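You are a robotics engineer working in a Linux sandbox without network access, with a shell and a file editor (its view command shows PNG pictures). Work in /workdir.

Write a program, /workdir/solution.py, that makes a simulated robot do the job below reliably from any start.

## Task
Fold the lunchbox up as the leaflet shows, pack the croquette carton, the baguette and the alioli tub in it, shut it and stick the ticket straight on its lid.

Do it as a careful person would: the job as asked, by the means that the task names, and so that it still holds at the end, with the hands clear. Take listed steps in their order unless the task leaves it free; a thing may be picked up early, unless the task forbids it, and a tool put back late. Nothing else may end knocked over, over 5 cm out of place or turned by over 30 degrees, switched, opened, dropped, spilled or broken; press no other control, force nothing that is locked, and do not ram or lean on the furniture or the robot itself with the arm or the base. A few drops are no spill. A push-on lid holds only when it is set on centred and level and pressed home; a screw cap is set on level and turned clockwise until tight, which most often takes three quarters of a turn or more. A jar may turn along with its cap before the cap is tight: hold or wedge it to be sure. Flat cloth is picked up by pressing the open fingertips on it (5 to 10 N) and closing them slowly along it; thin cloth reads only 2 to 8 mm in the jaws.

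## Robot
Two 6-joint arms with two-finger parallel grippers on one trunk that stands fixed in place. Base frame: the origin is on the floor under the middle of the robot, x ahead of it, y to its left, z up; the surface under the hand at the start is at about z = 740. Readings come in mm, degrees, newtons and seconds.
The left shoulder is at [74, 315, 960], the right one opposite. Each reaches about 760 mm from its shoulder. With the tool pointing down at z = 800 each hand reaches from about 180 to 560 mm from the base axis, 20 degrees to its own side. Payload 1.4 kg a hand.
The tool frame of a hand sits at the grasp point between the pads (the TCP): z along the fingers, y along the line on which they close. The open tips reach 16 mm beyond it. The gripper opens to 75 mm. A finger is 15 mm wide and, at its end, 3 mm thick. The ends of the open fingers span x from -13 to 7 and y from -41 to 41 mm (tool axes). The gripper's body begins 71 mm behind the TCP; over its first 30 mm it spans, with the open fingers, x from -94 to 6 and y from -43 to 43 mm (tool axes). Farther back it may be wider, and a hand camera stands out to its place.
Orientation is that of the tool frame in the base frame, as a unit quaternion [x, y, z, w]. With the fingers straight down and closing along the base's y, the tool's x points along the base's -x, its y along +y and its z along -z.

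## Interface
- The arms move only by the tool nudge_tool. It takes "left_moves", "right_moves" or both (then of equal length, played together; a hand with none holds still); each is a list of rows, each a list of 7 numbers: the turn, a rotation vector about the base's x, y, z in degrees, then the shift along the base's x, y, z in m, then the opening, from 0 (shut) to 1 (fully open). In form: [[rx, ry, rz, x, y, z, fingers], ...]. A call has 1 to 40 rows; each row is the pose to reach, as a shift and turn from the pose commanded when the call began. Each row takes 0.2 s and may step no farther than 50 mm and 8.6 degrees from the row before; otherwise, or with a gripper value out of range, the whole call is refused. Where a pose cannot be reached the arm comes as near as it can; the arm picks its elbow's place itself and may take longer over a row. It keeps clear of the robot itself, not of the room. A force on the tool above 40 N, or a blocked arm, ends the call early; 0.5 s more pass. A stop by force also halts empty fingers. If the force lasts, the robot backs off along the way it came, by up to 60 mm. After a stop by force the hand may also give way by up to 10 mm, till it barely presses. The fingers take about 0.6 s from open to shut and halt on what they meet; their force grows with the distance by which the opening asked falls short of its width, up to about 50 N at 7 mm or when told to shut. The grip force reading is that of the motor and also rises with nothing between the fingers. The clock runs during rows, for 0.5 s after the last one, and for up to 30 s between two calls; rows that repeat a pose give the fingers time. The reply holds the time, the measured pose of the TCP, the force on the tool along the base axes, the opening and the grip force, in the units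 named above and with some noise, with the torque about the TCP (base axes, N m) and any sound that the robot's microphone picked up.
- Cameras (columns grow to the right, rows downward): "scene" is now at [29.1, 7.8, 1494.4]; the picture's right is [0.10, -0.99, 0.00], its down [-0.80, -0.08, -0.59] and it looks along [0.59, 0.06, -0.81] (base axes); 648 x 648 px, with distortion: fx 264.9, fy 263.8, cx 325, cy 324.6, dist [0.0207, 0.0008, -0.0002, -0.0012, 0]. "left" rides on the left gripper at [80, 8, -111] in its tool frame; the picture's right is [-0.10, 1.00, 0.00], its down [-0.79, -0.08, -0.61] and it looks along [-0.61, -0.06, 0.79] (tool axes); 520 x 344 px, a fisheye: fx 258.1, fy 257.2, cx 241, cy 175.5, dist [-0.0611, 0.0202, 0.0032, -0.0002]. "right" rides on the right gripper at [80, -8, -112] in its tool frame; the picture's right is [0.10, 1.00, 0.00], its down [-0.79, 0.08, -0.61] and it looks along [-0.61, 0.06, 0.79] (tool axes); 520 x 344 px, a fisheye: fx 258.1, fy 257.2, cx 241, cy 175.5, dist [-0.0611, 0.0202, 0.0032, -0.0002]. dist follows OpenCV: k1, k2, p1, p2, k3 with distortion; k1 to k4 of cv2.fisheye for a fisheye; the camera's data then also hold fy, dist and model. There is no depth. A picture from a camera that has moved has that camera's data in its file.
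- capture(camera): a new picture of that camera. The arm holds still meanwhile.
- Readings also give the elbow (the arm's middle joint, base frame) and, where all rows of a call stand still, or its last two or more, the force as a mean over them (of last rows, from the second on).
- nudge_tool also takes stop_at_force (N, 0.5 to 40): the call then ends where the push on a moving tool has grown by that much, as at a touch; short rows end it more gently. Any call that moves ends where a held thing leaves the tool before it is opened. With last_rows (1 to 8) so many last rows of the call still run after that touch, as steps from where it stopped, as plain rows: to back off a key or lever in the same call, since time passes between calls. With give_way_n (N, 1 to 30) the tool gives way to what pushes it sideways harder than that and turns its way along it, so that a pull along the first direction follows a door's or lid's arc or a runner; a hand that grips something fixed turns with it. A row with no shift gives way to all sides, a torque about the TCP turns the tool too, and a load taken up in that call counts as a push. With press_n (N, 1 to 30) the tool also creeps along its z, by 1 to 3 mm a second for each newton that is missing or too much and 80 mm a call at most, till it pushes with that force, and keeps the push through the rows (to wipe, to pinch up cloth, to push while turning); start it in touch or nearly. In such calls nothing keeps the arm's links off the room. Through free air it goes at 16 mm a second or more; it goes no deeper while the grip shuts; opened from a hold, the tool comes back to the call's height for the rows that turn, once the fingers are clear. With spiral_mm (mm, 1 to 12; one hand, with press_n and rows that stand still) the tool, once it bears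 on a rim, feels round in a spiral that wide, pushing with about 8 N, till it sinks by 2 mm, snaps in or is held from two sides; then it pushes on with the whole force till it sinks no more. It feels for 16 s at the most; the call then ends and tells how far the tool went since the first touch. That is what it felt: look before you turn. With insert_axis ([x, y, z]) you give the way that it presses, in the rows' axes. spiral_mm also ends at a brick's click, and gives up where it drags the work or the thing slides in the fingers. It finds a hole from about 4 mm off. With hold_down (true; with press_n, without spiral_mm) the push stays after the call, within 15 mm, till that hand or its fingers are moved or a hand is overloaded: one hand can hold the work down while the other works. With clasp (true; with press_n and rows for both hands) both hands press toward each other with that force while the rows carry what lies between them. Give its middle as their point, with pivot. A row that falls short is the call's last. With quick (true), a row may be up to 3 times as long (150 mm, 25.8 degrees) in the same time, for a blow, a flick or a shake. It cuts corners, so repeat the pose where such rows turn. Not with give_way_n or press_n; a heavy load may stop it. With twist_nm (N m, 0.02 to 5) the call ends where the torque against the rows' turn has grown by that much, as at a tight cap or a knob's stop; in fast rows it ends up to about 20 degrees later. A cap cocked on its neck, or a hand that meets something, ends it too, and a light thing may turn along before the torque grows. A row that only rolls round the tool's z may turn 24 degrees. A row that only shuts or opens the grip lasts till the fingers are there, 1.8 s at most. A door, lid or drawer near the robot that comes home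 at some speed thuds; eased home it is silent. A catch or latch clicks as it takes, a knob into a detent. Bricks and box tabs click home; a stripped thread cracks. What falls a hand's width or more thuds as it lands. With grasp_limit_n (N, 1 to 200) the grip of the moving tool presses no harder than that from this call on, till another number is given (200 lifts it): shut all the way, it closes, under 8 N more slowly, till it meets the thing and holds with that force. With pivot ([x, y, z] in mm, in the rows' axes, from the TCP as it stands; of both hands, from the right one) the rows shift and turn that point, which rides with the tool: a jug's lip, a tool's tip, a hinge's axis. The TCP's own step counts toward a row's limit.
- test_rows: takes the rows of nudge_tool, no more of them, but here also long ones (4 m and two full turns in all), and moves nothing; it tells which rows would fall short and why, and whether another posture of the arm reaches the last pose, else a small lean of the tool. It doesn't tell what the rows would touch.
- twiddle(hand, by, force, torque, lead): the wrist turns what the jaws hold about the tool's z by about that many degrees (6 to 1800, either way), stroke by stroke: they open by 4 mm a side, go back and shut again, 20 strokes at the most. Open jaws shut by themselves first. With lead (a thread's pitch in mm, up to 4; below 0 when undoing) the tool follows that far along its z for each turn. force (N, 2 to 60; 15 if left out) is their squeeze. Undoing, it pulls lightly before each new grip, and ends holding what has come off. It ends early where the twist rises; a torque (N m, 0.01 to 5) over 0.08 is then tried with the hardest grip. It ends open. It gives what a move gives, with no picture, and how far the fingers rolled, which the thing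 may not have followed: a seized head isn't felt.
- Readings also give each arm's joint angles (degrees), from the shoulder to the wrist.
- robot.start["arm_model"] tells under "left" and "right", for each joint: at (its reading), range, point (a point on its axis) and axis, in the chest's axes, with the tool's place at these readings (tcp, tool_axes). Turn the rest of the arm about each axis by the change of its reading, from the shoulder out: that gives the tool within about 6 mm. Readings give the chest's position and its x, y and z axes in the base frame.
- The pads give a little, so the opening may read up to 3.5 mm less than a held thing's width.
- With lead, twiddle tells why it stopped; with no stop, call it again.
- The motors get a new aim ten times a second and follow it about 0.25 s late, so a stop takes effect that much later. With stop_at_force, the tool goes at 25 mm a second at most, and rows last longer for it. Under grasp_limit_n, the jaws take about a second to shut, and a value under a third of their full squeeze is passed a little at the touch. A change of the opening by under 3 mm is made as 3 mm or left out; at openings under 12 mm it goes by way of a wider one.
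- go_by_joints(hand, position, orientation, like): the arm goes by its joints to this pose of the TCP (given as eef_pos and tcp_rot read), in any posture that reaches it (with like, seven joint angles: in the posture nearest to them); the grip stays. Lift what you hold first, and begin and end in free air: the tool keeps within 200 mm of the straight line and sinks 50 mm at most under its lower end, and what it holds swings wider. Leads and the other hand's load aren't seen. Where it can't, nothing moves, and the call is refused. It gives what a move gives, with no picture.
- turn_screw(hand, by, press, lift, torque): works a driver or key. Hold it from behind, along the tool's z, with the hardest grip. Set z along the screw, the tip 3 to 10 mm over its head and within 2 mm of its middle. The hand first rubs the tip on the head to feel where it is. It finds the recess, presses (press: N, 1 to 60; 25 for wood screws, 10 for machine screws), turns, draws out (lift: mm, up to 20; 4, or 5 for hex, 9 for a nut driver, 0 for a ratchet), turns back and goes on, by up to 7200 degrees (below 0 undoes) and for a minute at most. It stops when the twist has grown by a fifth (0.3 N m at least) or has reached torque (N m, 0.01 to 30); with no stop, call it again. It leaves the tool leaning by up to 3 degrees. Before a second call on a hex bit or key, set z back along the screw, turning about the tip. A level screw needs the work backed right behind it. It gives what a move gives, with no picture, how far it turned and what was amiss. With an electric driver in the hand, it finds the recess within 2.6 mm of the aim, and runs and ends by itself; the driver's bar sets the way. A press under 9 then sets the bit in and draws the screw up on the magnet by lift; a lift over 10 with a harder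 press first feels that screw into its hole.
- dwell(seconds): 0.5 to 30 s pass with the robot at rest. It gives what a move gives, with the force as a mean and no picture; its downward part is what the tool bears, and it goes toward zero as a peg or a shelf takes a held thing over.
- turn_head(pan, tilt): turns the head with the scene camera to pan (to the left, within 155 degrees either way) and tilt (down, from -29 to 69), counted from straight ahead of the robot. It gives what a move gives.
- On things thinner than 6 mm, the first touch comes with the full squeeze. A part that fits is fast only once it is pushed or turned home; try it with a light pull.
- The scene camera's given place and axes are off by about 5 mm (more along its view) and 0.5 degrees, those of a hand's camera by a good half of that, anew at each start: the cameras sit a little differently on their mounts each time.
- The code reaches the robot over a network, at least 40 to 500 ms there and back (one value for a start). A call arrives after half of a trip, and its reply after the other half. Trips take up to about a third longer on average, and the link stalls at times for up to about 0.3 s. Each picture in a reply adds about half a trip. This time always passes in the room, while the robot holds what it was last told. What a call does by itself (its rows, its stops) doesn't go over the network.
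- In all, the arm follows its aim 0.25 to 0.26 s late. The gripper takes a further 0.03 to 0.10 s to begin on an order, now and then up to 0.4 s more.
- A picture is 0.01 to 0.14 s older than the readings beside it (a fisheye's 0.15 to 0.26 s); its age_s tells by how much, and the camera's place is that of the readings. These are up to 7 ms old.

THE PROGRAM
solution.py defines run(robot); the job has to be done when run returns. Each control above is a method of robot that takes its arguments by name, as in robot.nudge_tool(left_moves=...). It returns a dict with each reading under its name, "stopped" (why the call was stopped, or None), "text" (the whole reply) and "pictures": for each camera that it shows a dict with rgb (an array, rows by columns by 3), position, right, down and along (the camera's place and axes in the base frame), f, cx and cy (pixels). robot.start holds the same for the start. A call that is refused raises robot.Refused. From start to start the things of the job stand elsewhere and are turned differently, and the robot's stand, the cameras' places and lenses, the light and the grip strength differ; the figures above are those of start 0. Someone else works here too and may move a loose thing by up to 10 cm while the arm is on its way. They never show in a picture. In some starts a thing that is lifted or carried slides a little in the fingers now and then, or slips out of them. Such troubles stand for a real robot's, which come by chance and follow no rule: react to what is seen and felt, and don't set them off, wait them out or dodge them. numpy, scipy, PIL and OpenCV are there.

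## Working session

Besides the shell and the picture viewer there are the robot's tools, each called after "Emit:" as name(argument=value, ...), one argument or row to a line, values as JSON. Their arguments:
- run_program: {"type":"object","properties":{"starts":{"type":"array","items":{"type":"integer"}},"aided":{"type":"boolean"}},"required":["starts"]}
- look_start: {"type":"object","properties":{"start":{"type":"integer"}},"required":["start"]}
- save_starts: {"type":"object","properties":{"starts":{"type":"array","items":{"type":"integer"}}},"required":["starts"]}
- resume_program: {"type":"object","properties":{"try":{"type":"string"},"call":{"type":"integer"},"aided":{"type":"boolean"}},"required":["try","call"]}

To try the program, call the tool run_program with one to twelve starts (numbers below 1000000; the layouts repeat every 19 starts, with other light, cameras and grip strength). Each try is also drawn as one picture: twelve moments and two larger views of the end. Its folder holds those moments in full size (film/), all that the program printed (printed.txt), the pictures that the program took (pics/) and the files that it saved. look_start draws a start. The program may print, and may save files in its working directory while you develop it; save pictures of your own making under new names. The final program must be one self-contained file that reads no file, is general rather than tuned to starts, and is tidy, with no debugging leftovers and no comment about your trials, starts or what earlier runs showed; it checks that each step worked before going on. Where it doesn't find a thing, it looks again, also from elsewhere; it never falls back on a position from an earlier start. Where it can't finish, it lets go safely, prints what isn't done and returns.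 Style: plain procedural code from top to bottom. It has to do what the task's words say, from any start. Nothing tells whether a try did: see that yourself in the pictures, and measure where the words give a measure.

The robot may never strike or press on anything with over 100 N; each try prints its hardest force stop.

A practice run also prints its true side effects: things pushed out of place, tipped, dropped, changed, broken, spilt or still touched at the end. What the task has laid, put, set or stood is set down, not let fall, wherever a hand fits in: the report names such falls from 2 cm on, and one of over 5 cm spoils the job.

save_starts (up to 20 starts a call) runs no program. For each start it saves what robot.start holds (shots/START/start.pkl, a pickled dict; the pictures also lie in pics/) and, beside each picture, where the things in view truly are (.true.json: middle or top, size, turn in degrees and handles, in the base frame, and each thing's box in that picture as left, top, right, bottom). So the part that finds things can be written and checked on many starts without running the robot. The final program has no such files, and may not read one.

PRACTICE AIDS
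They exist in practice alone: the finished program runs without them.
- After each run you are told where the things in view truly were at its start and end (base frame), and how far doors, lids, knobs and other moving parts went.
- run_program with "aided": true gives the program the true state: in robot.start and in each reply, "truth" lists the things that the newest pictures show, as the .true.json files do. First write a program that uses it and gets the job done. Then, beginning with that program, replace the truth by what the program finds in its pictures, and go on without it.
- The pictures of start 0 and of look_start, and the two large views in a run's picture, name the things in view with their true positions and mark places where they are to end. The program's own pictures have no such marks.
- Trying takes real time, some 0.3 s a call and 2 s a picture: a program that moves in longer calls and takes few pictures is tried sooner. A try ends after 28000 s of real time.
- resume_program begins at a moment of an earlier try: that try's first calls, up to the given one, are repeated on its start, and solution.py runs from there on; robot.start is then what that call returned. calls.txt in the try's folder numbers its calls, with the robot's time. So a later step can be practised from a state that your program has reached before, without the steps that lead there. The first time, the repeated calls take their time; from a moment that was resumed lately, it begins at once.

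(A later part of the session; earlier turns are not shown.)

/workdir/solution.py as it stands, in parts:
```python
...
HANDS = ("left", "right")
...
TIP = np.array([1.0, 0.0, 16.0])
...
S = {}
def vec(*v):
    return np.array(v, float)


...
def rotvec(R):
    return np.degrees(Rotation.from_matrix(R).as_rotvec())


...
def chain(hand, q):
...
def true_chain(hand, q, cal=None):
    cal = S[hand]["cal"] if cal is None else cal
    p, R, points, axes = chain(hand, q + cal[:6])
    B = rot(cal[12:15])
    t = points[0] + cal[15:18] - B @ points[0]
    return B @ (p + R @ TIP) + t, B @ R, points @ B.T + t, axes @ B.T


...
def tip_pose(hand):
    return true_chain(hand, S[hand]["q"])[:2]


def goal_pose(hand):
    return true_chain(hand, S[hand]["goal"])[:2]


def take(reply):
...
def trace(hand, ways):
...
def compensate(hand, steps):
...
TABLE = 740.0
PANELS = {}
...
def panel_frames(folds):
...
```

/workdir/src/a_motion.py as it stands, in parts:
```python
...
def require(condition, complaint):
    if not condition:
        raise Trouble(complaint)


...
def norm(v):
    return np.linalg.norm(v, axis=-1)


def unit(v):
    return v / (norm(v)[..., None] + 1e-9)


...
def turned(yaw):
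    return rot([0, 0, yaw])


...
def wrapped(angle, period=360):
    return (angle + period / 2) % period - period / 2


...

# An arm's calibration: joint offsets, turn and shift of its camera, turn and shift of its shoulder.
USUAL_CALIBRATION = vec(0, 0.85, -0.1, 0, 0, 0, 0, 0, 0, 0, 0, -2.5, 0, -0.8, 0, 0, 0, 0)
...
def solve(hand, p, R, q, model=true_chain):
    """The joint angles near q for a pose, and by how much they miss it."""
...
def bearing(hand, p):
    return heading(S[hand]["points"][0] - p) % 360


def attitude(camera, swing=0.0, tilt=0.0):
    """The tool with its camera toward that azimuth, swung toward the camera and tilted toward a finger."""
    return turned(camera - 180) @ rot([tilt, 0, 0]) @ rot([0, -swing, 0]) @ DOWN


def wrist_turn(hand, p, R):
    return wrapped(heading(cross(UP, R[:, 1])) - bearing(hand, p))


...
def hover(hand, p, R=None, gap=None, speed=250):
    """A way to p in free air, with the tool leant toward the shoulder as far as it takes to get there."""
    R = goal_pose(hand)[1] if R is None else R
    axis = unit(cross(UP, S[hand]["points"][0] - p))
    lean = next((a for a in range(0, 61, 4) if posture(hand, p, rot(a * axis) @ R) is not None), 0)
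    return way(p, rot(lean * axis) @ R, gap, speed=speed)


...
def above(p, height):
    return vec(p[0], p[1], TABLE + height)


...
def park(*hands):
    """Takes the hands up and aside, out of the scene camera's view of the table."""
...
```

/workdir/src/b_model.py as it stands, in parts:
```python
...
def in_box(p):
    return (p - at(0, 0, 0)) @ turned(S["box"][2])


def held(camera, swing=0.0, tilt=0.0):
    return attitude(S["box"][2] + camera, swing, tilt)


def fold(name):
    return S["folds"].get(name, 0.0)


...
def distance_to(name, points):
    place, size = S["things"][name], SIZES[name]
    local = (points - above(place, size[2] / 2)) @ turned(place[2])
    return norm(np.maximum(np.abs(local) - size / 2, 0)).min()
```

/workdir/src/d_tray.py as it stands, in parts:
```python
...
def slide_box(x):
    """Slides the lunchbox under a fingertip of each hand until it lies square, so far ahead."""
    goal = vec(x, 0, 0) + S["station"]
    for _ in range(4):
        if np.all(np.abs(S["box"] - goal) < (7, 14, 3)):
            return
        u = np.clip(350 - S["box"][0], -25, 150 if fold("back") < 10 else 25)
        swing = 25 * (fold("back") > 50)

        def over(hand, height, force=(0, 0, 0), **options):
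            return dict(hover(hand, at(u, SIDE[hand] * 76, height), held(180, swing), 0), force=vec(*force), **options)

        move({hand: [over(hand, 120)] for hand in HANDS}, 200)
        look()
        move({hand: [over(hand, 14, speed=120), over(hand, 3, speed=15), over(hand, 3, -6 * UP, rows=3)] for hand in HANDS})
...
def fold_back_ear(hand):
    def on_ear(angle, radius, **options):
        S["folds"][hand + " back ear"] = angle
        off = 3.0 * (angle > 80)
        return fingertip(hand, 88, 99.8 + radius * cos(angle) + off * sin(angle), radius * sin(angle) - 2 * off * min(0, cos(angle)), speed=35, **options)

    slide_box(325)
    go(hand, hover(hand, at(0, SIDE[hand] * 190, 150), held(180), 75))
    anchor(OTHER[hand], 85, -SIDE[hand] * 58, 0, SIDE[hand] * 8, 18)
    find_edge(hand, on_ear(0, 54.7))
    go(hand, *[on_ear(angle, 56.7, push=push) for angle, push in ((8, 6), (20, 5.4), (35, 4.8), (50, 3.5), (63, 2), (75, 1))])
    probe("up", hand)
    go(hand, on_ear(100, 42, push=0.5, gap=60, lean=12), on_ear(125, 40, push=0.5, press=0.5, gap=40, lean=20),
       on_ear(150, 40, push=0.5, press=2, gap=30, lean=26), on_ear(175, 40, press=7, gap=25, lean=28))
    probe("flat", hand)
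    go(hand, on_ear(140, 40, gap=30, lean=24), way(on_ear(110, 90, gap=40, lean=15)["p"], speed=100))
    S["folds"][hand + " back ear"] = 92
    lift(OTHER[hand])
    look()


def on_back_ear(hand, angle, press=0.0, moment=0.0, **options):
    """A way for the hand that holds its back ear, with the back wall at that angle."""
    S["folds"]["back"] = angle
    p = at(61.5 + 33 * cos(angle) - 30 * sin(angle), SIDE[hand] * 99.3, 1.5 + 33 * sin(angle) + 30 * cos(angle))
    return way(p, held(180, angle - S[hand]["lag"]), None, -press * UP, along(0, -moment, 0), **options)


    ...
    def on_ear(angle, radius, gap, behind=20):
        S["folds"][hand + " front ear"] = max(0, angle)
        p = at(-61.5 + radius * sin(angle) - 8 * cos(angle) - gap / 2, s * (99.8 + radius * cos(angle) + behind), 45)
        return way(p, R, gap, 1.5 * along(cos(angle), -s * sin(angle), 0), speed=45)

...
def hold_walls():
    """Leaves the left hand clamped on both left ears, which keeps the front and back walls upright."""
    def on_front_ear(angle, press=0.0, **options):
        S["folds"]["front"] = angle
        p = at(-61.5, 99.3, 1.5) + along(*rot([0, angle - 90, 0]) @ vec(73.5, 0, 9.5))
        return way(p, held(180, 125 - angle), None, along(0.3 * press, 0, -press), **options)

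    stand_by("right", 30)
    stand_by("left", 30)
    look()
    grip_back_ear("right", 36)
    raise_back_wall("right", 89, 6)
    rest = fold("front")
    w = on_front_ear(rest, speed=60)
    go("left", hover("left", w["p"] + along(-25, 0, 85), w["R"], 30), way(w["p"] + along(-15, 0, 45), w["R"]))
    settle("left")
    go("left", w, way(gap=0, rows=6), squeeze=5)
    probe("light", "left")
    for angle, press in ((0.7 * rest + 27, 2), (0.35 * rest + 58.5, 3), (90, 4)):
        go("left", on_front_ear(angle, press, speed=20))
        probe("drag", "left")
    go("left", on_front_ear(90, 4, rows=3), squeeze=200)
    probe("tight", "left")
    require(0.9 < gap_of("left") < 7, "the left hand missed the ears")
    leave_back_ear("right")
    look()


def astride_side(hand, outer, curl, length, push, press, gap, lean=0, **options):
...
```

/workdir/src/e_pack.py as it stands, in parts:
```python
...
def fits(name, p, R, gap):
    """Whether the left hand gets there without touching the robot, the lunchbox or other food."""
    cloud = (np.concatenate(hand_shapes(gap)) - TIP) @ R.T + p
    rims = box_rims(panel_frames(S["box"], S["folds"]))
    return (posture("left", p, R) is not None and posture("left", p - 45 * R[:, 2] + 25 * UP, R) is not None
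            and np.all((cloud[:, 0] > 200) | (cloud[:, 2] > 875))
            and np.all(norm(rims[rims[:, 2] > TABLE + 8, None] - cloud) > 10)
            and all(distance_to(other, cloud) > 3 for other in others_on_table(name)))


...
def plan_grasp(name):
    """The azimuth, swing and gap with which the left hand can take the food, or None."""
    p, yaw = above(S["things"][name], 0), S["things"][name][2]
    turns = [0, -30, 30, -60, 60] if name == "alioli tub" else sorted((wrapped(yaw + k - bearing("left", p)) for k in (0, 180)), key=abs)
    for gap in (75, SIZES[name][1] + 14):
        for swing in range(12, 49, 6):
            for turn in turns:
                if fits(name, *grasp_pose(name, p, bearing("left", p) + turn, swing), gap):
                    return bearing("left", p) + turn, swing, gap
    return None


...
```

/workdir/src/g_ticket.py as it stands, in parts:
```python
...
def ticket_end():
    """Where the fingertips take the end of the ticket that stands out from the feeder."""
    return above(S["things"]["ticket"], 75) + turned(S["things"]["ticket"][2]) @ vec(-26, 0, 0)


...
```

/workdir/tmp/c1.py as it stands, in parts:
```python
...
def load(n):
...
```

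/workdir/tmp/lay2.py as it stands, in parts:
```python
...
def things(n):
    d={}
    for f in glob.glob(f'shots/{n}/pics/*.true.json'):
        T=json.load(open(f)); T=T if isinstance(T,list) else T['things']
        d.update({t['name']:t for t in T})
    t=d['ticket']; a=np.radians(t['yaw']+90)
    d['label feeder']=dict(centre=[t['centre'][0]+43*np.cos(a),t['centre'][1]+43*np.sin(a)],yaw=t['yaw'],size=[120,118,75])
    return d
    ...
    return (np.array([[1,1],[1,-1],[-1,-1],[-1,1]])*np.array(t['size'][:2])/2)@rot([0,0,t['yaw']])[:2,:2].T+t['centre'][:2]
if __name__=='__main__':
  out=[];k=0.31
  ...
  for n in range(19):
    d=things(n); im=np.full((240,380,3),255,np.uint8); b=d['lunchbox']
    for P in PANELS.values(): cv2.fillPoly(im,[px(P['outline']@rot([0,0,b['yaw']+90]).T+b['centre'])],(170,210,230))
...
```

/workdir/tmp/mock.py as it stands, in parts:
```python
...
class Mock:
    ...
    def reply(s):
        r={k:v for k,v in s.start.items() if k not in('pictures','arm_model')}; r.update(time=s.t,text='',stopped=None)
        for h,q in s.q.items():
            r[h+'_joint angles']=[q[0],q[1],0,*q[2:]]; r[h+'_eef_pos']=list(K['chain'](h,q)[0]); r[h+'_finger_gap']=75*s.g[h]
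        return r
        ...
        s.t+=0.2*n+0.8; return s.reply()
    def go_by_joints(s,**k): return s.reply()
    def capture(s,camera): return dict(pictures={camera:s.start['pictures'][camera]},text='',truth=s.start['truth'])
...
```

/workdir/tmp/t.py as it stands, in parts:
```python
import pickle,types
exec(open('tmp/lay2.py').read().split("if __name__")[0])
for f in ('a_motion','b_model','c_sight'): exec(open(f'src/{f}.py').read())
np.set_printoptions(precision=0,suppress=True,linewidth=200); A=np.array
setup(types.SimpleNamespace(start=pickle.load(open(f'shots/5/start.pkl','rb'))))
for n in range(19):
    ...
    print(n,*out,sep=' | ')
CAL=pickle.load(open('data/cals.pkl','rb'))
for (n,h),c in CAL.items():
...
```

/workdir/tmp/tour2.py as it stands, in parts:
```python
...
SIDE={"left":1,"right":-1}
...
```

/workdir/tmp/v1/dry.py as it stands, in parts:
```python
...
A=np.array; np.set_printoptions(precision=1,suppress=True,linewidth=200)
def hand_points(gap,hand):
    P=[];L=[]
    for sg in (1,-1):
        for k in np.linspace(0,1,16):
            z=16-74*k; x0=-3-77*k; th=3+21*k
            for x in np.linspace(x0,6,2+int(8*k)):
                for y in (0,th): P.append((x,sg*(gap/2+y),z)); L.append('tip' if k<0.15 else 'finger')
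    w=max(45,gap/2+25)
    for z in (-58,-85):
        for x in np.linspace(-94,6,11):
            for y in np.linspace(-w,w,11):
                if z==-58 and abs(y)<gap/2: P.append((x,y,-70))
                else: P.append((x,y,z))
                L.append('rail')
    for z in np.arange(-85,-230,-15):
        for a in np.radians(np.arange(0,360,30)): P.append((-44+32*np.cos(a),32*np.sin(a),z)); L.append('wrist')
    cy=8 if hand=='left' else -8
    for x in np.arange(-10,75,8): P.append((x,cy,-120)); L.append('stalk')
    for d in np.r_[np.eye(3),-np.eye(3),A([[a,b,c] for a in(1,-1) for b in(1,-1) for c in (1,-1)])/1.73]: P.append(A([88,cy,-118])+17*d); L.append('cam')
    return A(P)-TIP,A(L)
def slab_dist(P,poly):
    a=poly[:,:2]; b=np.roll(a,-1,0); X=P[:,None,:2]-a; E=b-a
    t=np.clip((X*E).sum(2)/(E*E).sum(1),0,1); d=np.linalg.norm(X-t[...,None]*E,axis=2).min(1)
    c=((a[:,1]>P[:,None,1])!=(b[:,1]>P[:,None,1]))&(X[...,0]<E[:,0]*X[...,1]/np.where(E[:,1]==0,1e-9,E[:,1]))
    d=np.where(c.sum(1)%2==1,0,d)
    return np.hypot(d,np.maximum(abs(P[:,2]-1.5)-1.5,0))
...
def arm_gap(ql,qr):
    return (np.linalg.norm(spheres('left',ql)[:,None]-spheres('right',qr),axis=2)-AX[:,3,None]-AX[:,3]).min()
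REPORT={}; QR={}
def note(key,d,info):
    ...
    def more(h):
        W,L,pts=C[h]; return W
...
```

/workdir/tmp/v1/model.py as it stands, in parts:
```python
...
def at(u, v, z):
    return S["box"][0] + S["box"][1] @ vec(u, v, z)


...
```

```bash
cd /workdir && cat > dev.py <<'E'


# ================================================================ DEV
import pickle, base64, time, traceback, copy
np.set_printoptions(precision=1, suppress=True, linewidth=220)
A=np.array
SHORT={'right front ear':'right front ear','left front ear':'left front ear','right back ear':'right back ear','left back ear':'left back ear','front wall':'front','back wall':'back','right outer wall':'right outer','left outer wall':'left outer','right wall top':'right top','left wall top':'left top','right inner wall':'right inner','left inner wall':'left inner','lid':'lid','tuck flap':'tuck','right lid wing':'right wing','left lid wing':'left wing'}
PIV={'lunchbox front wall':(-61.5,0),'lunchbox back wall':(61.5,0),'lunchbox left outer wall':(0,103.2),'lunchbox right outer wall':(0,-103.2)}
D=dict(views=[],events=[]); LOG=[]
def log(*a):
    LOG.append(' '.join(map(str,a)))
def brief(a): return ' '.join(f"{''.join(w[0] for w in k.split()).upper() if ' ' in k else k}={v:.0f}" for k,v in sorted(a.items()) if abs(v)>1.5 and not (abs(v-90)<2.5 and ('ear' in k or S['folds'].get('left inner',0)>80 and k not in('lid','tuck') and 'wing' not in k)))
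def true_box(T):
    if 'lunchbox' not in T: return None
    b=T['lunchbox']; yaw=wrapped(b['yaw']+90,180)
    k=cos(b['tilt']); P=A([(0,0)]+[PIV[n] for n in PIV if n in T],float); P[:,0]=61.5+(P[:,0]-61.5)*k
    Q=A([b['centre'][:2]]+[T[n]['pivot'][:2] for n in PIV if n in T],float)
    p,q=P-P.mean(0),Q-Q.mean(0); z=((p[:,0]-1j*p[:,1])*(q[:,0]+1j*q[:,1])).sum()+3000*np.exp(1j*np.radians(yaw))
    yaw=np.degrees(np.angle(z)); return np.r_[Q.mean(0)-turned(yaw)[:2,:2]@P.mean(0),yaw]
def gauged(x):
    a,b=S.get('gauge',(np.zeros(3),np.zeros(3)))
    return np.r_[b[:2]+turned(b[2]-a[2])[:2,:2]@(x[:2]-a[:2]),x[2]+b[2]-a[2]]
def true_state(T):
    f={SHORT[t['name'][9:]]:t['now'] for t in T.values() if 'now' in t}; x=true_box(T); things={}; more={}
    if x is not None: f['base']=float(T['lunchbox']['tilt']); x=gauged(x)
    for n in SIZES:
        if n in T: things[n]=gauged(vec(*T[n]['centre'][:2],T[n]['yaw']+90*(n=='ticket'))); more[n]=(T[n]['centre'][2]-740,T[n]['tilt'])
    return dict(box=x,folds=f,things=things,more=more)
def probe(tag,*args):
    out=['  %-9s #%d t%.0f'%(tag,S['calls'],S['last']['time'])]
    for h in args:
        if isinstance(h,str) and h in HANDS:
            p,R=tip_pose(h); g,Rg=goal_pose(h); B=turned(S['box'][2])
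            out+=[h[0],in_box(p).round().astype(int),'e',(p-g)@B,'r%.0f'%norm(rotvec(R@Rg.T)),'F',(A(S['last'][h+'_contact_force'])@B).round().astype(int),'g',gap_of(h)]
        else: out.append(h)
    if S['last'].get('truth') and 'gauge' in S:
        t=true_state({t['name']:t for t in S['last']['truth']}); out+=['|','' if t['box'] is None else t['box']-S['box'],brief(t['folds'])]
    log(*out)
class Counting:
    def __init__(s,r): s.r=r; s.start=r.start; s.Refused=r.Refused
    def __getattr__(s,n):
        f=getattr(s.r,n)
        def g(**k):
            S['calls']+=1; r=f(**k)
            if n=='capture': S['T'].update({t['name']:t for t in r.get('truth') or []})
            else:
                S['T']={}
                for l in r['text'].split('\n'):
                    if l.startswith(('heard','stopped')) or 'out of reach' in l: log('    >> #%d'%S['calls'],l[:90])
            return r
        return g
_snap=snap
def snap(camera):
    v=_snap(camera)
    pic={k:v[k] for k in ('position','right','down','along','f','fy','cx','cy','dist','model')}; pic['rgb']=cv2.imencode('.png',v['rgb'],[cv2.IMWRITE_PNG_COMPRESSION,1])[1]
    D['views'].append(dict(camera=camera,pic=pic,q={h:S[h]['q'] for h in HANDS},gaps={h:gap_of(h) for h in HANDS},call=S['calls']))
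    return v
def state(): return copy.deepcopy({k:v for k,v in S.items() if k not in('robot','last','T')})
def recorded(kind,real,cheat):
    def f(*args,**kw):
        if S.get('inside'): return real(*args,**kw)
        e=dict(kind=kind,args=args,before=state(),first=len(D['views']),step=S.get('step')); D['events'].append(e); S['inside']=1; t0=time.process_time(); r=None
        try:
            if kind in CHEAT or real is None:
                take(S['robot'].dwell(seconds=0.5))
                for c in ('scene',)+HANDS: snap(c)
                return cheat(true_state(S['T']),*args)
            r=real(*args,**kw); return r
        finally:
            S['inside']=0; t=true_state(S['T']); e.update(last=len(D['views']),truth=t,after=state())
            if kind in('look','survey'):
                log(' ',kind,'e%d #%d'%(len(D['events'])-1,S['calls']),S['box'],'moved',S['box']-e['before']['box'],brief(S['folds']),*(['| ERR',S['box']-t['box'],' '.join('%s%+.0f'%(k,fold(k)-v) for k,v in t['folds'].items() if abs(fold(k)-v)>3)] if kind not in CHEAT and t['box'] is not None else []),'%.1fs'%(time.process_time()-t0))
            else:
                log(' ',kind,*args,'e%d #%d'%(len(D['events'])-1,S['calls']),r,*['%s%s'%(n[:3],p.round().astype(int))+('' if n not in t['things'] else ' err%s z%.0f t%.0f'%(np.r_[(p-t['things'][n])[:2],wrapped(p[2]-t['things'][n][2],180)*(n!='alioli tub')],*t['more'][n])) for n,p in S['things'].items() if n!='feeder' and (not args or n in args)])
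            if kind=='look' and S['packed']: log('     in box',*['%s%s y%.0f z%.0f t%.0f'%(n[:3],in_box(above(p,0))[:2].round(),wrapped(p[2]-S['box'][2]-90*(n!='ticket'),180),*t['more'][n]) for n,p in t['things'].items() if norm(in_box(above(p,0)))<130])
    return f
def cheat_look(t):
    if t['box'] is not None: S['box']=t['box']
    S['folds'].update(t['folds'])
def cheat_things(t,*a):
    S['things'].update(t['things']); p=S['things']['ticket']; S['things']['feeder']=p+43*vec(cos(p[2]),sin(p[2]),0)
look=recorded('look',globals().get('look'),cheat_look); survey=recorded('survey',globals().get('survey'),cheat_look)
_things=recorded('things',globals().get('find_things'),cheat_things); spot=recorded('spot',globals().get('spot'),cheat_things)
def find_things():
    park(*HANDS); _things()
_scene=calibrate_scene
def calibrate_scene():
    _scene(); t=true_box(S['T'])
    if t is not None: S['gauge']=(t,S['box'])
    log('  scene',S['box'],t,S['scene']['calibration'])
STEPS[0]=(STEPS[0][0],calibrate_scene,*STEPS[0][2:])
_setup=setup
def setup(robot):
    if STATE: S.update(pickle.loads(base64.b64decode(STATE))); S.update(robot=Counting(robot),last=robot.start,T={})
    else: _setup(Counting(robot)); S.update(calls=0,T={})
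_perform=perform; _print=print
def print(*a):
    log('!!',*a); _print('#%d'%S['calls'],*a); S['troubles']=S.get('troubles',0)+1
    if S['troubles']>MAXTROUBLE: raise SystemError('enough')
def perform(*step):
    i=[s[0] for s in STEPS].index(step[0])
    if i<FIRST: return True
    S['step']=i; S['troubles']=0; pickle.dump(state(),open('ckpt_%d.pkl'%i,'wb'))
    if i>LAST: raise SystemError('last step')
    log('=====',i,step[0],'#%d'%S['calls'],'t%.0f'%S['last']['time']); return _perform(*step)
_run=run
def run(robot):
    try: _run(robot)
    except SystemError as e: _print('END',e,S['step'])
    except Exception: log(traceback.format_exc()); _print(traceback.format_exc()[-400:])
    finally:
        open('log.txt','w').write('\n'.join(LOG)+'\n'); pickle.dump(D,open('data.pkl','wb'))
E
cat > mk.py <<'E'
import sys,glob,base64,pickle,argparse,re
p=argparse.ArgumentParser(); p.add_argument('--first',type=int,default=0); p.add_argument('--last',type=int,default=99); p.add_argument('--run'); p.add_argument('--cheat',default=''); p.add_argument('--trouble',type=int,default=99); p.add_argument('--final',action='store_true')
a=p.parse_args(); state=''
s=''.join(open(f).read() for f in sorted(glob.glob('src/*.py')))
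if a.final: s=''.join(l for l in s.splitlines(True) if not l.lstrip().startswith('probe('))
else:
    if a.first:
        b=open('runs/%s/ckpt_%d.pkl'%(a.run,a.first),'rb').read(); state=base64.b64encode(b).decode(); print('resume',a.run,'call',pickle.loads(b)['calls'])
    s+=f'\nFIRST,LAST,MAXTROUBLE,CHEAT,STATE={a.first},{a.last},{a.trouble},{a.cheat.split(",")},"{state}"\n'+open('dev.py').read()
compile(s,'s','exec'); open('solution.py','w').write(s)
E
cat > tmp/dry2.py <<'E'
# python3 tmp/dry2.py LAYOUTS CAL [limit] : offline reach / clearance check
import pickle,types,glob,sys
from scipy.spatial import cKDTree
L2={'__name__':'x'}; exec(open('tmp/lay2.py').read(),L2)
for f in sorted(glob.glob('src/*.py')): exec(compile(open(f).read(),f,'exec'))
A=np.array; np.set_printoptions(precision=1,suppress=True,linewidth=200)
src=open('tmp/v1/dry.py').read(); exec(src[src.index('def hand_points'):src.index('REPORT={}')])
import functools; hand_points=functools.lru_cache(None)(hand_points)
REPORT={}; QR={}; PANELCHECK='-p' in sys.argv
def note(key,d,*info):
    if d<REPORT.get(key,(1e9,))[0]: REPORT[key]=(d,info)
def check_row(st,folds,moving):
    C={}
    for h,(q,gap,aim) in st.items():
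        p,R=true_chain(h,q)[:2]; P,L=hand_points(round(gap),h); W=P@R.T+p; tip=in_box(p).round(); C[h]=(W,L,tip)
        if h not in moving: continue
        lo,hi=QR.get(h,(q,q)); QR[h]=(np.minimum(lo,q),np.maximum(hi,q))
        pc,Rc=chain(h,aim)[:2]; Wc=(P+TIP)@Rc.T+pc
        d=np.hypot(np.maximum(Wc[:,0]-160,0),np.maximum(np.maximum(780-Wc[:,2],Wc[:,2]-865),0)); i=d.argmin(); note((h,'PLATE'),d[i]-12,L[i],tip)
        m=L!='tip'; i=np.where(m)[0][W[m,2].argmin()]; note((h,'table'),W[i,2]-740+5,L[i],tip)
        for n in S['things']:
            if n not in S['packed'] and n!='ticket': 
                m2=(L!='tip')&(L!='finger') if n==S.get('target') else L!=''
                note((h,n),distance_to(n,W[m2]),tip)
        if PANELCHECK:
            for (n,Pn),(R,t) in zip(PANELS.items(),panel_frames(S['box'],folds)):
                d=slab_dist((W[m]-t)@R,A(Pn[3])); i=d.argmin(); note((h,n),d[i],L[m][i],tip)
    if norm(C['left'][2]-C['right'][2])<400:
        d,i=cKDTree(C['left'][0]).query(C['right'][0]); j=d.argmin(); note(('both','HANDS'),d[j],C['right'][1][j],C['left'][1][i[j]],C['left'][2],C['right'][2])
        note(('both','LIMIT'),arm_gap(st['left'][2],st['right'][2])-10,C['left'][2],C['right'][2])
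_way=way
def way(*a,**k):
    w=_way(*a,**k); w['folds']=dict(S['folds']); return w
def move(ways,squeeze=None):
    rows={}; S['braced']={}
    for h,ws in ways.items():
        rows[h]=[]; prev=dict(S['shown'])
        for w in ws:
            st=trace(h,[w]); aims=compensate(h,st)
            if w['p'] is not None: note((h,'MISS'),9-norm(true_chain(h,st[-1][0])[0]-w['p']),in_box(w['p']).round())
            for k,s in enumerate(st): rows[h].append((s[0],s[1],aims[k][0],{n:prev.get(n,0)+(v-prev.get(n,0))*(k+1)/len(st) for n,v in w['folds'].items()}))
            S[h].update(goal=st[-1][0],q=st[-1][0],gap=st[-1][1],force=st[-1][2],aim=aims[-1][0]); prev=w['folds']
    n=max(len(r) for r in rows.values()); S['t']+=0.2*n+0.9
    for i in range(n):
        f=max(rows.values(),key=len)[i][3]
        check_row({h:(rows[h][min(i,len(rows[h])-1)][:3] if h in rows else (S[h]['q'],S[h]['gap'],S[h]['aim'])) for h in HANDS},f,rows)
    S['shown']=f
def settle(*a,**k): S['t']+=1.5
def relax(h): S[h]['force']=np.zeros(6)
def probe(tag,*a):
    if tag in('station','pulled'): NOTES.append(f'{tag} {a[0]}')
    if tag=='down': NOTES.append('%s sw%d to %s'%(*S['held'],goal_pose('left')[0].round()))
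def look(*a,**k): pass
def spot(name): S['target']=name
def find_things(): park(*HANDS)
def gap_of(h):
    import inspect; f=inspect.currentframe().f_back.f_code.co_name
    return dict(grip_card=2,hold_walls=2,pinch_front_wall=68,crease_front_wall=50,latch_side=8,holds=45,set_down=45,crease_tuck=2).get(f,S[h]['gap'])
CALS=pickle.load(open('data/cals.pkl','rb'))
def dry(n,cal,lim,only=None):
    global NOTES
    S.clear(); setup(types.SimpleNamespace(start=pickle.load(open(f'shots/{cal}/start.pkl','rb')),dwell=lambda **k:None))
    for h in HANDS: S[h]['calibration']=CALS[cal,h]
    T=L2['things'](n); S.update(box=vec(*T['lunchbox']['centre'][:2],T['lunchbox']['yaw']+90),shown={},t=0)
    for k in SIZES: t=T['label feeder' if k=='feeder' else k]; S['things'][k]=vec(*t['centre'][:2],t['yaw']+90*(k in('ticket','feeder')))
    park(*HANDS); REPORT.clear()
    for i,(task,step,args,done) in list(enumerate(STEPS))[3:]:
        NOTES=[]
        if only and i not in only:
            if i==13: S['folds']={k:90 for k in PANELS if k not in('base','lid','tuck') and 'wing' not in k}; S['box']=vec(385,0,0)+S['station']; S['shown']=dict(S['folds'])
            if i==19: S['folds']={k:90 for k in PANELS if k!='base'}
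            continue
        try: step(*args)
        except Trouble as e: NOTES.append('TROUBLE %s'%e)
        if i==6: S['folds']['back']=37
        out=NOTES+['%s %s %.0f %s'%(k[0][0],k[1],d,' '.join(map(str,info))) for k,(d,info) in REPORT.items() if d<lim]
        if out: print(f'L{n} s{i} t{S["t"]:.0f}',' | '.join(out))
        REPORT.clear(); QR.clear()
if __name__=='__main__':
    for n in eval(sys.argv[1]): dry(n,int(sys.argv[2]),float(sys.argv[3]),eval(sys.argv[4]) if len(sys.argv)>4 and sys.argv[4]!='-p' else None)
E
time python3 tmp/dry2.py [5] 5 8 2>&1 | tail -30 | cut -c1-420
```

```text
L5 s3 t3 station [2.6 0.  0. ]
L5 s4 t40 b LIMIT -9 [-2. 76. 18.] [ -2. -76.  18.]
L5 s7 t188 b LIMIT 7 [20. 55.  4.] [-43. -46.  39.]
L5 s12 t355 r PLATE -12 cam [  14. -100.   15.] | l PLATE 7 cam [-16.  99. 110.]
L5 s13 t421 r PLATE 4 cam [  -5. -100.   30.] | l PLATE -12 cam [ 14. 100.  15.]
L5 s14 t468 baguette sw30 to [403. -20. 755.]
L5 s15 t544 pulled left | pulled left | pulled left | pulled left | TROUBLE the croquette carton is out of reach
L5 s16 t588 alioli tub sw12 to [359.  55. 775.]
L5 s17 t701 r MISS -0 [ 39.  10. 134.]
L5 s18 t728 r PLATE -2 rail [-40.  -0.  85.]
L5 s19 t761 r PLATE -9 rail [-64.  -5.  55.]
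L5 s20 t839 r PLATE -11 wrist [-60. -20.  79.] | r feeder 7 [ 202. -294.   75.] | b LIMIT -32 [ 22. -20.  67.] [-23. -20.  73.]
real	0m19.199s
user	0m18.116s
sys	0m0.231s
```

```bash
cd /workdir && python3 - <<'E'
s=open('src/d_tray.py').read()
s=s.replace('''hover(hand, at(u, SIDE[hand] * 76, height), held(180, swing), 0)''','''hover(hand, at(u, SIDE[hand] * 76, height), held(180, swing, -SIDE[hand] * 6), 0)''')
s=s.replace('''    require(0.9 < gap_of("left") < 7, "the left hand missed the ears")
''','''    require(0.9 < gap_of("left") < 7, "the left hand missed the ears")
    S["box"] = vec(398, 0, 0) + S["station"]
    move({"left": [on_front_ear(90, 1, speed=40), on_front_ear(90, 4, rows=3)], "right": [on_back_ear("right", 89, 1, speed=40)]})
    probe("carried", *HANDS)
''')
open('src/d_tray.py','w').write(s)
s=open('tmp/dry2.py').read()
s=s.replace('''    if tag=='down': NOTES''','''    if tag=='pulled':
        p=S['things'][S['target']]; g,R=goal_pose('left'); p[:2]=(g-(SIZES[S['target']][1]/2+15)*unit(R[:,2]*[1,1,0]))[:2]
    if tag=='down': NOTES''')
open('tmp/dry2.py','w').write(s)
E
(python3 tmp/dry2.py "range(0,10)" 5 5 > tmp/o1.txt 2>&1 & python3 tmp/dry2.py "range(10,19)" 1 5 > tmp/o2.txt 2>&1; wait); cat tmp/o1.txt tmp/o2.txt | grep -E "s(3|4|14|15|16) |Trace|Error" | sed -e 's/croquette carton/carton/g; s/alioli tub/tub/g; s/\.\]/]/g; s/\. / /g' | cut -c1-230
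```

```text
L0 s3 t38 station [ 2.6 40   0 ] | carton sw12 to [382 340 763]
L0 s4 t76 b LIMIT -8 [88 53 92] [ 85 -58  19]
L0 s14 t523 pulled left | baguette sw12 to [433  22 754]
L0 s15 t570 carton sw12 to [384  10 766]
L0 s16 t616 tub sw12 to [389  95 775]
L1 s3 t134 station [2.6 0  0 ] | baguette sw12 to [502 300 751] | baguette sw12 to [502 300 751] | baguette sw12 to [502 300 751] | baguette sw12 to [502 300 751] | TROUBLE the tub is out of reach
L1 s4 t172 b LIMIT -5 [88 53 92] [ 85 -58  19]
L1 s14 t601 baguette sw12 to [433 -18 754]
L1 s15 t670 pulled left | carton sw12 to [384 -30 766]
L1 s16 t674 TROUBLE the tub is out of reach
L2 s3 t3 station [2.6 0  0 ]
L2 s4 t42 r PLATE -1 cam [-25 -76   3] | b LIMIT -5 [88 53 92] [ 85 -58  19]
L2 s14 t471 baguette sw12 to [433 -18 754]
L2 s15 t555 carton sw48 to [507 240 765] | carton sw12 to [384 -30 766]
L2 s16 t636 tub sw48 to [507 240 774] | tub sw12 to [389  55 775]
L3 s3 t3 station [ 2.6 30   0 ]
L3 s4 t41 b LIMIT -7 [88 53 92] [ 85 -58  19]
L3 s14 t472 baguette sw12 to [433  12 754]
L3 s15 t519 carton sw12 to [384   0 766]
L3 s16 t564 tub sw12 to [389  85 775]
L4 s3 t3 station [2.6 0  0 ]
L4 s4 t43 r PLATE -2 cam [-25 -76   3] | b LIMIT -5 [88 53 92] [ 85 -58  19]
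L4 s14 t473 baguette sw12 to [433 -18 754]
L4 s15 t521 carton sw18 to [384 -31 766]
L4 s16 t603 tub sw42 to [506 240 774] | tub sw12 to [389  55 775]
L5 s3 t3 station [2.6 0  0 ]
L5 s4 t40 b LIMIT -5 [88 53 92] [ 85 -58  19]
L5 s14 t470 baguette sw30 to [433 -20 755]
L5 s15 t536 pulled left | carton sw12 to [384 -30 766]
L5 s16 t581 tub sw12 to [389  55 775]
L6 s3 t40 station [2.6 0  0 ] | baguette sw12 to [502 440 751]
L6 s4 t80 b LIMIT -5 [88 53 92] [ 85 -58  19]
L6 s14 t509 baguette sw12 to [433 -18 754]
L6 s15 t580 pulled left | carton sw12 to [384 -30 766]
L6 s16 t625 tub sw12 to [389  55 775]
L7 s3 t3 station [ 2.6 20   0 ]
L7 s4 t42 r PLATE 1 cam [-25 -76   3] | b LIMIT -6 [88 53 92] [ 85 -58  19]
L7 s14 t471 baguette sw12 to [433   2 754]
L7 s15 t519 carton sw24 to [384 -12 767]
L7 s16 t565 tub sw12 to [389  75 775]
L8 s3 t39 station [2.6 0  0 ] | carton sw42 to [506 400 765]
L8 s4 t79 r PLATE -2 cam [-25 -76   3] | b LIMIT -5 [88 53 92] [ 85 -58  19]
L8 s14 t508 baguette sw12 to [433 -18 754]
L8 s15 t556 carton sw12 to [384 -30 766]
L8 s16 t602 tub sw30 to [389  53 776]
L9 s3 t3 station [2.6 0  0 ]
L9 s4 t41 b LIMIT -5 [88 53 92] [ 85 -58  19]
L9 s14 t471 baguette sw12 to [433 -18 754]
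L9 s15 t518 carton sw12 to [384 -30 766]
L9 s16 t564 tub sw18 to [389  54 775]
L10 s3 t3 station [-2.3  0   0 ]
L10 s4 t40 b LIMIT 3 [88 53 92] [ 85 -58  56]
L10 s14 t473 baguette sw12 to [428 -18 754]
L10 s15 t525 carton sw12 to [379 -30 766]
L10 s16 t570 tub sw24 to [384  53 776]
L11 s3 t91 station [-2.3  0   0 ] | baguette sw12 to [502 300 751] | pulled left | carton sw12 to [352 380 763]
L11 s4 t130 b LIMIT 3 [88 53 92] [ 85 -58  56]
L11 s14 t558 baguette sw12 to [428 -18 754]
L11 s15 t605 carton sw12 to [379 -30 766]
L11 s16 t685 tub sw36 to [505 240 773] | tub sw12 to [384  55 775]
L12 s3 t74 station [-2.3  0   0 ] | carton sw12 to [382 300 763] | baguette sw18 to [503 400 751]
L12 s4 t112 b LIMIT 3 [88 53 92] [ 85 -58  56]
L12 s14 t541 baguette sw12 to [428 -18 754]
L12 s15 t588 carton sw12 to [379 -30 766]
L12 s16 t634 tub sw12 to [384  55 775]
L13 s3 t75 station [-2.3  0   0 ] | carton sw24 to [504 440 764] | baguette sw36 to [505 260 752]
L13 s4 t116 b LIMIT 3 [88 53 92] [ 85 -58  56]
L13 s14 t545 baguette sw12 to [428 -18 754]
L13 s15 t592 carton sw12 to [379 -30 766]
L13 s16 t637 tub sw12 to [384  55 775]
L14 s3 t39 station [-2.3  0   0 ] | baguette sw12 to [502 300 751]
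L14 s4 t76 b LIMIT 3 [88 53 92] [ 85 -58  56]
L14 s14 t504 baguette sw12 to [428 -18 754]
L14 s15 t574 pulled left | carton sw12 to [379 -30 766]
L14 s16 t620 tub sw24 to [384  53 776]
L15 s3 t76 station [-2.3  0   0 ] | baguette sw12 to [442 300 751] | carton sw48 to [447 400 765] | l tub 1 [203 267  33]
L15 s4 t115 b LIMIT 3 [88 53 92] [ 85 -58  56]
L15 s14 t543 baguette sw12 to [428 -18 754]
L15 s15 t591 carton sw12 to [379 -30 766]
L15 s16 t636 tub sw18 to [384  54 775]
L16 s3 t72 station [-2.3  0   0 ] | carton sw12 to [442 300 763] | baguette sw12 to [382 400 751]
L16 s4 t110 b LIMIT 3 [88 53 92] [ 85 -58  56]
L16 s14 t538 baguette sw12 to [428 -18 754]
L16 s15 t586 carton sw12 to [379 -30 766]
L16 s16 t631 tub sw12 to [384  55 775]
L17 s3 t134 station [-2.3  0   0 ] | baguette sw12 to [442 380 751] | baguette sw12 to [442 380 751] | baguette sw12 to [442 380 751] | baguette sw12 to [442 380 751] | TROUBLE the tub is out of reach
L17 s4 t173 b LIMIT 3 [88 53 92] [ 85 -58  56]
L17 s14 t602 baguette sw12 to [428 -18 754]
L17 s15 t649 carton sw12 to [379 -30 766]
L17 s16 t653 TROUBLE the tub is out of reach
L18 s3 t75 station [-2.3  0   0 ] | baguette sw12 to [442 300 751] | carton sw12 to [502 400 763]
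L18 s4 t113 b LIMIT 3 [88 53 92] [ 85 -58  56]
L18 s14 t541 baguette sw12 to [428 -18 754]
L18 s15 t589 carton sw12 to [379 -30 766]
L18 s16 t593 TROUBLE the tub is out of reach
```

```bash
cd /workdir && python3 - <<'E'
s=open('src/d_tray.py').read()
s=s.replace('''np.clip(350 - S["box"][0], -25, 150''','''np.clip(350 - S["box"][0], -5, 150''')
s=s.replace('''85, -SIDE[hand] * 58, 0,''','''85, -SIDE[hand] * 63, 0,''')
s=s.replace('''way(on_ear(110, 90, gap=40, lean=15)["p"], speed=100))''','''way(on_ear(103, 90, gap=40, lean=15)["p"], speed=100))''')
open('src/d_tray.py','w').write(s)
s=open('src/e_pack.py').read()
s=s.replace('''[0, -30, 30, -60, 60] if''','''[0, -30, 30, -60, 60, -90, 90] if''')
s=s.replace('''for swing in range(12, 49, 6):
            for turn''','''for swing in (*range(12, 55, 6), 0):
            for turn''')
s=s.replace('''np.all((cloud[:, 0] > 200) | (cloud[:, 2] > 875))''','''np.all((cloud[:, 0] > 200) | (cloud[:, 2] > 875)) and cloud[:, 2].min() > TABLE''')
open('src/e_pack.py','w').write(s)
s=open('tmp/mock.py').read()
s=s.replace("    def go_by_joints","    def dwell(s,**k): return s.reply()\n    def go_by_joints")
s=s.replace("r[h+'_finger_gap']=75*s.g[h]","r[h+'_finger_gap']=max(2.1,75*s.g[h])")
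s=s[:s.index("if __name__")]+'''if __name__=='__main__':
    import sys,os; G={}; exec(compile(open('solution.py').read(),'solution.py','exec'),G)
    G['require']=lambda *a:None
    for n in sys.argv[1:]:
        m=Mock(int(n)); os.makedirs('tmp/mk',exist_ok=True); os.chdir('tmp/mk')
        G['STEPS'][:]=[(t,f,a,(lambda c:lambda *a:c.append(1) or len(c)>1)([])) for t,f,a,d in G['STEPS']]
        G['run'](m); print(n,m.t); os.chdir('../..')
'''
open('tmp/mock.py','w').write(s)
E
(python3 tmp/dry2.py "[1,17,18]" 1 5 "[3,14,15,16]" > tmp/o3.txt 2>&1 & python3 mk.py --cheat look,survey,things,spot --trouble 1; python3 tmp/mock.py 5 2>&1 | tail; wait);  cat tmp/o3.txt | cut -c1-200;  cat tmp/o1.txt tmp/o2.txt | grep -vE "s(3|4|14|15|16) " | sed -e 's/croquette carton/carton/g; s/alioli tub/tub/g; s/\.\]/]/g; s/\. / /g; s/b LIMIT -[23].*//' | grep -E "^L(0|10) |s20" | cut -c1-200
```

```text
    step(*arguments)
    ~~~~^^^^^^^^^^^^
  File "solution.py", line 1277, in pack
    swing = pick(name)
  File "solution.py", line 1192, in pick
    camera, swing, gap = plan
    ^^^^^^^^^^^^^^^^^^
TypeError: cannot unpack non-iterable NoneType object

5 912.4000000000016
L1 s3 t74 station [-2.3  0.   0. ] | alioli tub sw12 to [382. 320. 772.] | baguette sw12 to [502. 400. 751.]
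L1 s14 t117 baguette sw12 to [415. -18. 754.]
L1 s15 t186 pulled left | croquette carton sw12 to [366. -30. 766.]
L1 s16 t231 alioli tub sw12 to [371.  55. 775.]
L17 s3 t40 station [-2.3  0.   0. ] | alioli tub sw12 to [472. 380. 772.]
L17 s14 t85 baguette sw12 to [415. -18. 754.]
L17 s15 t133 croquette carton sw12 to [366. -30. 766.]
L17 s16 t178 alioli tub sw12 to [371.  55. 775.]
L18 s3 t75 station [-2.3  0.   0. ] | baguette sw12 to [442. 300. 751.] | croquette carton sw12 to [502. 400. 763.]
L18 s14 t118 baguette sw12 to [415. -18. 754.]
L18 s15 t165 croquette carton sw12 to [366. -30. 766.]
L18 s16 t247 alioli tub sw54 to [507. 240. 774.] | alioli tub sw12 to [371.  55. 775.]
L0 s8 t237 b LIMIT 4 [20 55  4] [-54 -72  45]
L0 s12 t393 r PLATE 4 cam [  14 -100   15]
L0 s13 t459 l PLATE 1 cam [ 14 100  15]
L0 s17 t618 TROUBLE a place is out of reach
L0 s20 t760 
L1 s20 t854 TROUBLE a place is out of reach
L2 s20 t887 b LIMIT -19 [ 22 -20  67] [-28 -20  79]
L3 s20 t634 TROUBLE a place is out of reach
L4 s20 t781 TROUBLE a place is out of reach
L5 s20 t832 
L6 s20 t876 r MISS -0 [ -67 -408  125] | 
L7 s20 t708 
L8 s20 t853 b LIMIT -19 [ 22 -20  67] [-28 -20  79]
L9 s20 t815 
L10 s7 t188 r MISS -1 [-30 -46  29]
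L10 s8 t201 b LIMIT 2 [20 55  4] [-54 -72  45]
L10 s20 t748 TROUBLE a place is out of reach
L11 s20 t863 TROUBLE a place is out of reach
L12 s20 t884 
L13 s20 t815 TROUBLE a place is out of reach
L14 s20 t870 
L15 s20 t888 r PLATE 5 wrist [-60 -20  79] | r feeder 5 [ 148 -432   75] | b LIMIT -14 [ 22 -20  67] [-60 -48  97]
L16 s20 t809 TROUBLE a place is out of reach
L17 s20 t834 TROUBLE a place is out of reach
L18 s20 t846 
```

```bash
cd /workdir && cat > tmp/t1.py <<'E'
import sys; sys.argv=['x']; __name__='x'; exec(open('tmp/dry2.py').read())
setup(types.SimpleNamespace(start=pickle.load(open('shots/5/start.pkl','rb'))))
for h in HANDS: S[h]['calibration']=CALS[5,h]
print(S['right']['limits'].tolist(), S['right']['points'][:2])
for n in range(19):
    t=L2['things'](n)['ticket']; S['things']['ticket']=vec(*t['centre'][:2],t['yaw']+90); p=ticket_end(); yaw=t['yaw']+90; out=[]
    for swing in (0,30,50,-30):
        R=attitude(yaw+270,swing,-62); o=''
        for back in (0,35):
            pp=p-back*R[:,2]; q,m=solve('right',pp,R,vec(bearing('right',pp)-180,30,90,20,90,-wrist_turn('right',pp,R)))
            o+=str(q.round().astype(int).tolist()).replace(' ','') if back else ''
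            o+='' if m<1 else 'M%.0f'%m
        out.append(o)
    if p[0]<560: print(n,p[:2].round(),yaw,*out)
E
python3 tmp/t1.py
```

```text
[[-148.0, 173.0], [-88.0, 118.0], [2.0, 175.0], [-88.0, 88.0], [2.0, 178.0], [-118.0, 118.0]] [[  60.  -300.   919.1]
 [  74.2 -285.9  960. ]]
0 [ 474. -275.] 20.0 [0,22,168,-75,71,-99] M16[-23,21,146,-20,26,-116]M46 M152[-26,37,112,56,18,-116]M193 [29,32,158,-73,126,-84]
1 [ 345. -404.] -10.0 M89[-18,-86,173,11,82,-93]M171 M40[-62,4,167,-6,23,-116]M99 M193[-64,23,135,60,23,-116]M235 [24,24,173,-62,146,-60]
3 [ 380. -334.] 15.0 M40[-21,6,173,-77,57,-108]M130 M99[-45,11,152,20,23,-116]M152 M235[-45,31,121,75,27,-116]M259 M62[30,39,173,-86,131,-79]M30
4 [ 402. -393.] -3.0 M28[-16,23,173,-86,77,-95]M49 M19[-48,13,159,-20,25,-116]M59 M163[-52,28,127,54,20,-116]M208 [18,29,167,-72,137,-74]
6 [ 371. -440.] -23.0 M28[-10,24,173,-86,100,-83]M52 [-54,13,173,-54,33,-115]M3 M79[-64,21,145,22,17,-116]M146 [13,25,158,-44,148,-56]
7 [ 460. -324.] 9.0 [-3,22,171,-79,78,-95] [-30,19,153,-30,28,-116]M28 M127[-35,33,121,45,18,-116]M174 [25,31,158,-69,132,-79]
9 [ 508. -318.] 16.0 [-7,24,160,-67,69,-100] M18[-27,26,137,-16,26,-116]M45 M152[-30,43,101,60,18,-116]M189 [18,34,153,-71,121,-88]
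10 [ 334. -400.] 8.0 M65[-55,-11,173,-40,36,-116]M97 M179[-64,13,145,49,27,-116]M222 M270[-61,33,117,86,35,-116]M286 M152[16,65,173,-86,126,-84]M150
11 [ 493. -367.] 39.0 M53[-32,22,143,-20,32,-116]M75 M214[-35,43,93,74,28,-116]M234 M244[-38,98,10,86,11,-116]M245 [-12,36,164,-86,72,-112]M14
12 [ 529. -394.] -28.0 [7,29,142,-52,119,-71] [-15,28,153,-70,70,-83] [-30,34,147,-66,37,-91] [15,44,108,-4,151,-45]
13 [ 504. -503.] 24.0 M51[-46,29,130,-17,33,-116]M68 M207[-49,53,74,80,27,-116]M226 M210[-51,98,7,86,10,-116]M216 [-29,35,152,-76,71,-113]
14 [ 497. -341.] 7.0 [-5,24,162,-71,78,-95] [-29,24,146,-32,30,-116]M13 M104[-34,37,114,38,17,-116]M150 [19,33,150,-65,129,-82]
15 [ 543. -432.] -18.0 [-6,29,145,-59,99,-83] [-28,30,143,-56,50,-95] [-38,37,128,-30,23,-113] [8,41,122,-35,140,-70]
16 [ 348. -457.] 5.0 M20[-60,7,173,-45,36,-116]M45 M187[-67,21,133,53,27,-116]M222 M274[-65,43,103,86,33,-116]M275 M141[-12,58,173,-86,104,-97]M163
17 [ 421. -423.] 37.0 M118[-50,17,144,9,27,-116]M153 M261[-48,42,95,86,35,-116]M273 M282[-53,95,22,86,13,-116]M299 M58[-34,38,173,-86,55,-116]M55
18 [ 415. -419.] -26.0 [1,21,171,-75,113,-75] [-36,23,173,-79,50,-95]M7 [-52,22,156,-33,19,-116]M25 [16,29,142,-24,150,-47]
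```

```bash
cd /workdir && cat > tmp/t1.py <<'E'
import sys; sys.argv=['x']; __name__='x'; exec(open('tmp/dry2.py').read())
setup(types.SimpleNamespace(start=pickle.load(open('shots/5/start.pkl','rb'))))
for h in HANDS: S[h]['calibration']=CALS[5,h]
for n in range(19):
    t=L2['things'](n)['ticket']; S['things']['ticket']=vec(*t['centre'][:2],t['yaw']+90); p=ticket_end(); yaw=t['yaw']+90; out=[]
    for side,swing in ((1,-60),(-1,0),(-1,30),(-1,60),(-1,-30),(-1,-60)):
        R=attitude(yaw+180+90*side,swing,-55*side); o=''
        for back in (0,30):
            pp=p-back*R[:,2]
            q,m=min((solve('right',pp,R,vec(bearing('right',pp)-180+a,30,140,-20,90,-70*side)) for a in (0,40,-40)),key=lambda r:r[1])
            o+=str(q[2:].round().astype(int).tolist()).replace(' ','') if back else ''
            if m>1: o='-'; break
        out.append('%-20s'%o)
    print('%2d'%n,p[:2].round(),'%3d'%yaw,*out)
E
python3 tmp/t1.py
```

```text
 0 [ 474. -275.]  20 [126,-20,159,-59]    [152,-41,59,68]      [164,-60,108,84]     [148,-38,156,108]    [118,7,29,38]        -                   
 1 [ 345. -404.] -10 [127,31,160,-5]      -                    -                    -                    [141,10,29,23]       [95,76,28,-25]      
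 2 [ 710. -380.] -35 -                    [96,-16,115,112]     -                    -                    [101,-34,75,102]     [78,-33,37,101]     
 3 [ 380. -334.]  15 [144,-12,162,-39]    [165,-32,46,52]      -                    -                    [126,27,29,11]       -                   
 4 [ 402. -393.]  -3 [127,8,162,-30]      [166,-45,58,67]      -                    -                    [133,5,29,33]        [80,81,25,-20]      
 5 [ 572. -294.]  -8 -                    [139,-43,93,94]      [128,-22,136,112]    -                    [126,-37,50,83]      [91,1,17,60]        
 6 [ 371. -440.] -23 [109,47,159,0]       -                    [173,-45,133,106]    -                    [148,-18,32,49]      [100,60,21,-9]      
 7 [ 460. -324.]   9 [121,-3,161,-45]     [157,-45,62,71]      [166,-59,115,88]     -                    [126,-1,30,42]       [65,85,22,-15]      
 8 [ 627. -388.] -13 -                    [122,-35,88,90]      [116,-24,130,103]    -                    [105,-24,47,80]      [56,25,16,55]       
 9 [ 508. -318.]  16 [123,-31,157,-71]    [143,-37,58,67]      [156,-57,105,82]     [144,-48,152,98]     [107,12,30,39]       -                   
10 [ 334. -400.]   8 [157,-28,161,-44]    [161,-14,39,33]      -                    -                    [120,44,32,-7]       -                   
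11 [ 493. -367.]  39 -                    [114,7,37,28]        [151,-51,62,55]      -                    [46,85,33,-12]       -                   
12 [ 529. -394.] -28 -                    [147,-45,103,101]    -                    -                    [140,-50,56,89]      [114,-26,20,73]     
13 [ 504. -503.]  24 -                    [100,11,38,31]       [138,-45,63,56]      [151,-84,106,65]     -                    -                   
14 [ 497. -341.]   7 [115,-9,160,-55]     [149,-42,64,73]      [157,-55,114,88]     [139,-27,158,114]    [118,-2,31,48]       -                   
15 [ 543. -432.] -18 [61,52,162,-23]      [140,-44,84,88]      [135,-33,130,103]    -                    [122,-28,43,75]      [76,31,15,38]       
16 [ 348. -457.]   5 -                    [150,-11,38,33]      -                    -                    [106,52,32,-7]       -                   
17 [ 421. -423.]  37 -                    [115,23,34,8]        [156,-45,49,43]      -                    -                    -                   
18 [ 415. -419.] -26 [86,67,157,9]        [171,-57,87,90]      -                    -                    [153,-40,40,69]      [111,29,16,20]      
```

```bash
cd /workdir && grep -l test_rows runs/*/solution.py | tr '\n' ' '; for f in $(grep -l test_rows runs/*/solution.py | tail -3); do grep -A3 test_rows $f | cut -c1-260 | head -8; done; grep -h -i -E "short|reached" runs/00[2-9]*/printed.txt | cut -c1-330 | head -6
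```

```text
runs/031_start5/solution.py runs/034_start5/solution.py runs/040_start5/solution.py             r=robot.test_rows(right_moves=rows)
            t=r['text'] if isinstance(r,dict) else str(r)
            if first: print(t[:900]); first=False
            m=re.search(r'row (\d+)[^;]*other arm',t)
        try: r=robot.test_rows(left_moves=rows['left'],right_moves=rows['right'])
        except robot.Refused as e: out.append((mv,qf,qs,'REF '+str(e))); continue
        out.append((mv,qf,np.array(qs),r['text']))
    pickle.dump(out,open('lim.pkl','wb'))
        t=robot.test_rows(right_moves=rows)['text']
        m=re.search(r"\(row (\d+): ([^;]*); short by ([\d.]+) mm",t)
        if not m: return 'free'
        x=xs[int(m[1])-2]+float(m[3])
   >> 71.2 right hand out of reach, approached as far as the arm can: row 3 (row 3: the arm would meet the robot's body; short by 3.0 mm and 7.0 degrees)
   >> 72.0 right hand out of reach, approached as far as the arm can: row 1 (row 1: the arm would meet the robot's body; short by 6.0 mm and 7.0 degrees)
   >> 72.7 right hand out of reach, approached as far as the arm can: row 1 (row 1: the arm would meet the robot's body; short by 13.0 mm and 7.0 degrees)
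   >> 73.5 right hand out of reach, approached as far as the arm can: row 1 (row 1: the arm would meet the robot's body; short by 23.0 mm and 7.0 degrees)
   >> 74.3 right hand out of reach, approached as far as the arm can: row 1 (row 1: the arm would meet the robot's body; short by 34.0 mm and 7.0 degrees)
   >> 101.9 right hand out of reach, approached as far as the arm can: row 8 (row 8: the arm would meet the robot's body; short by 5.0 mm and 0.0 degrees)
```

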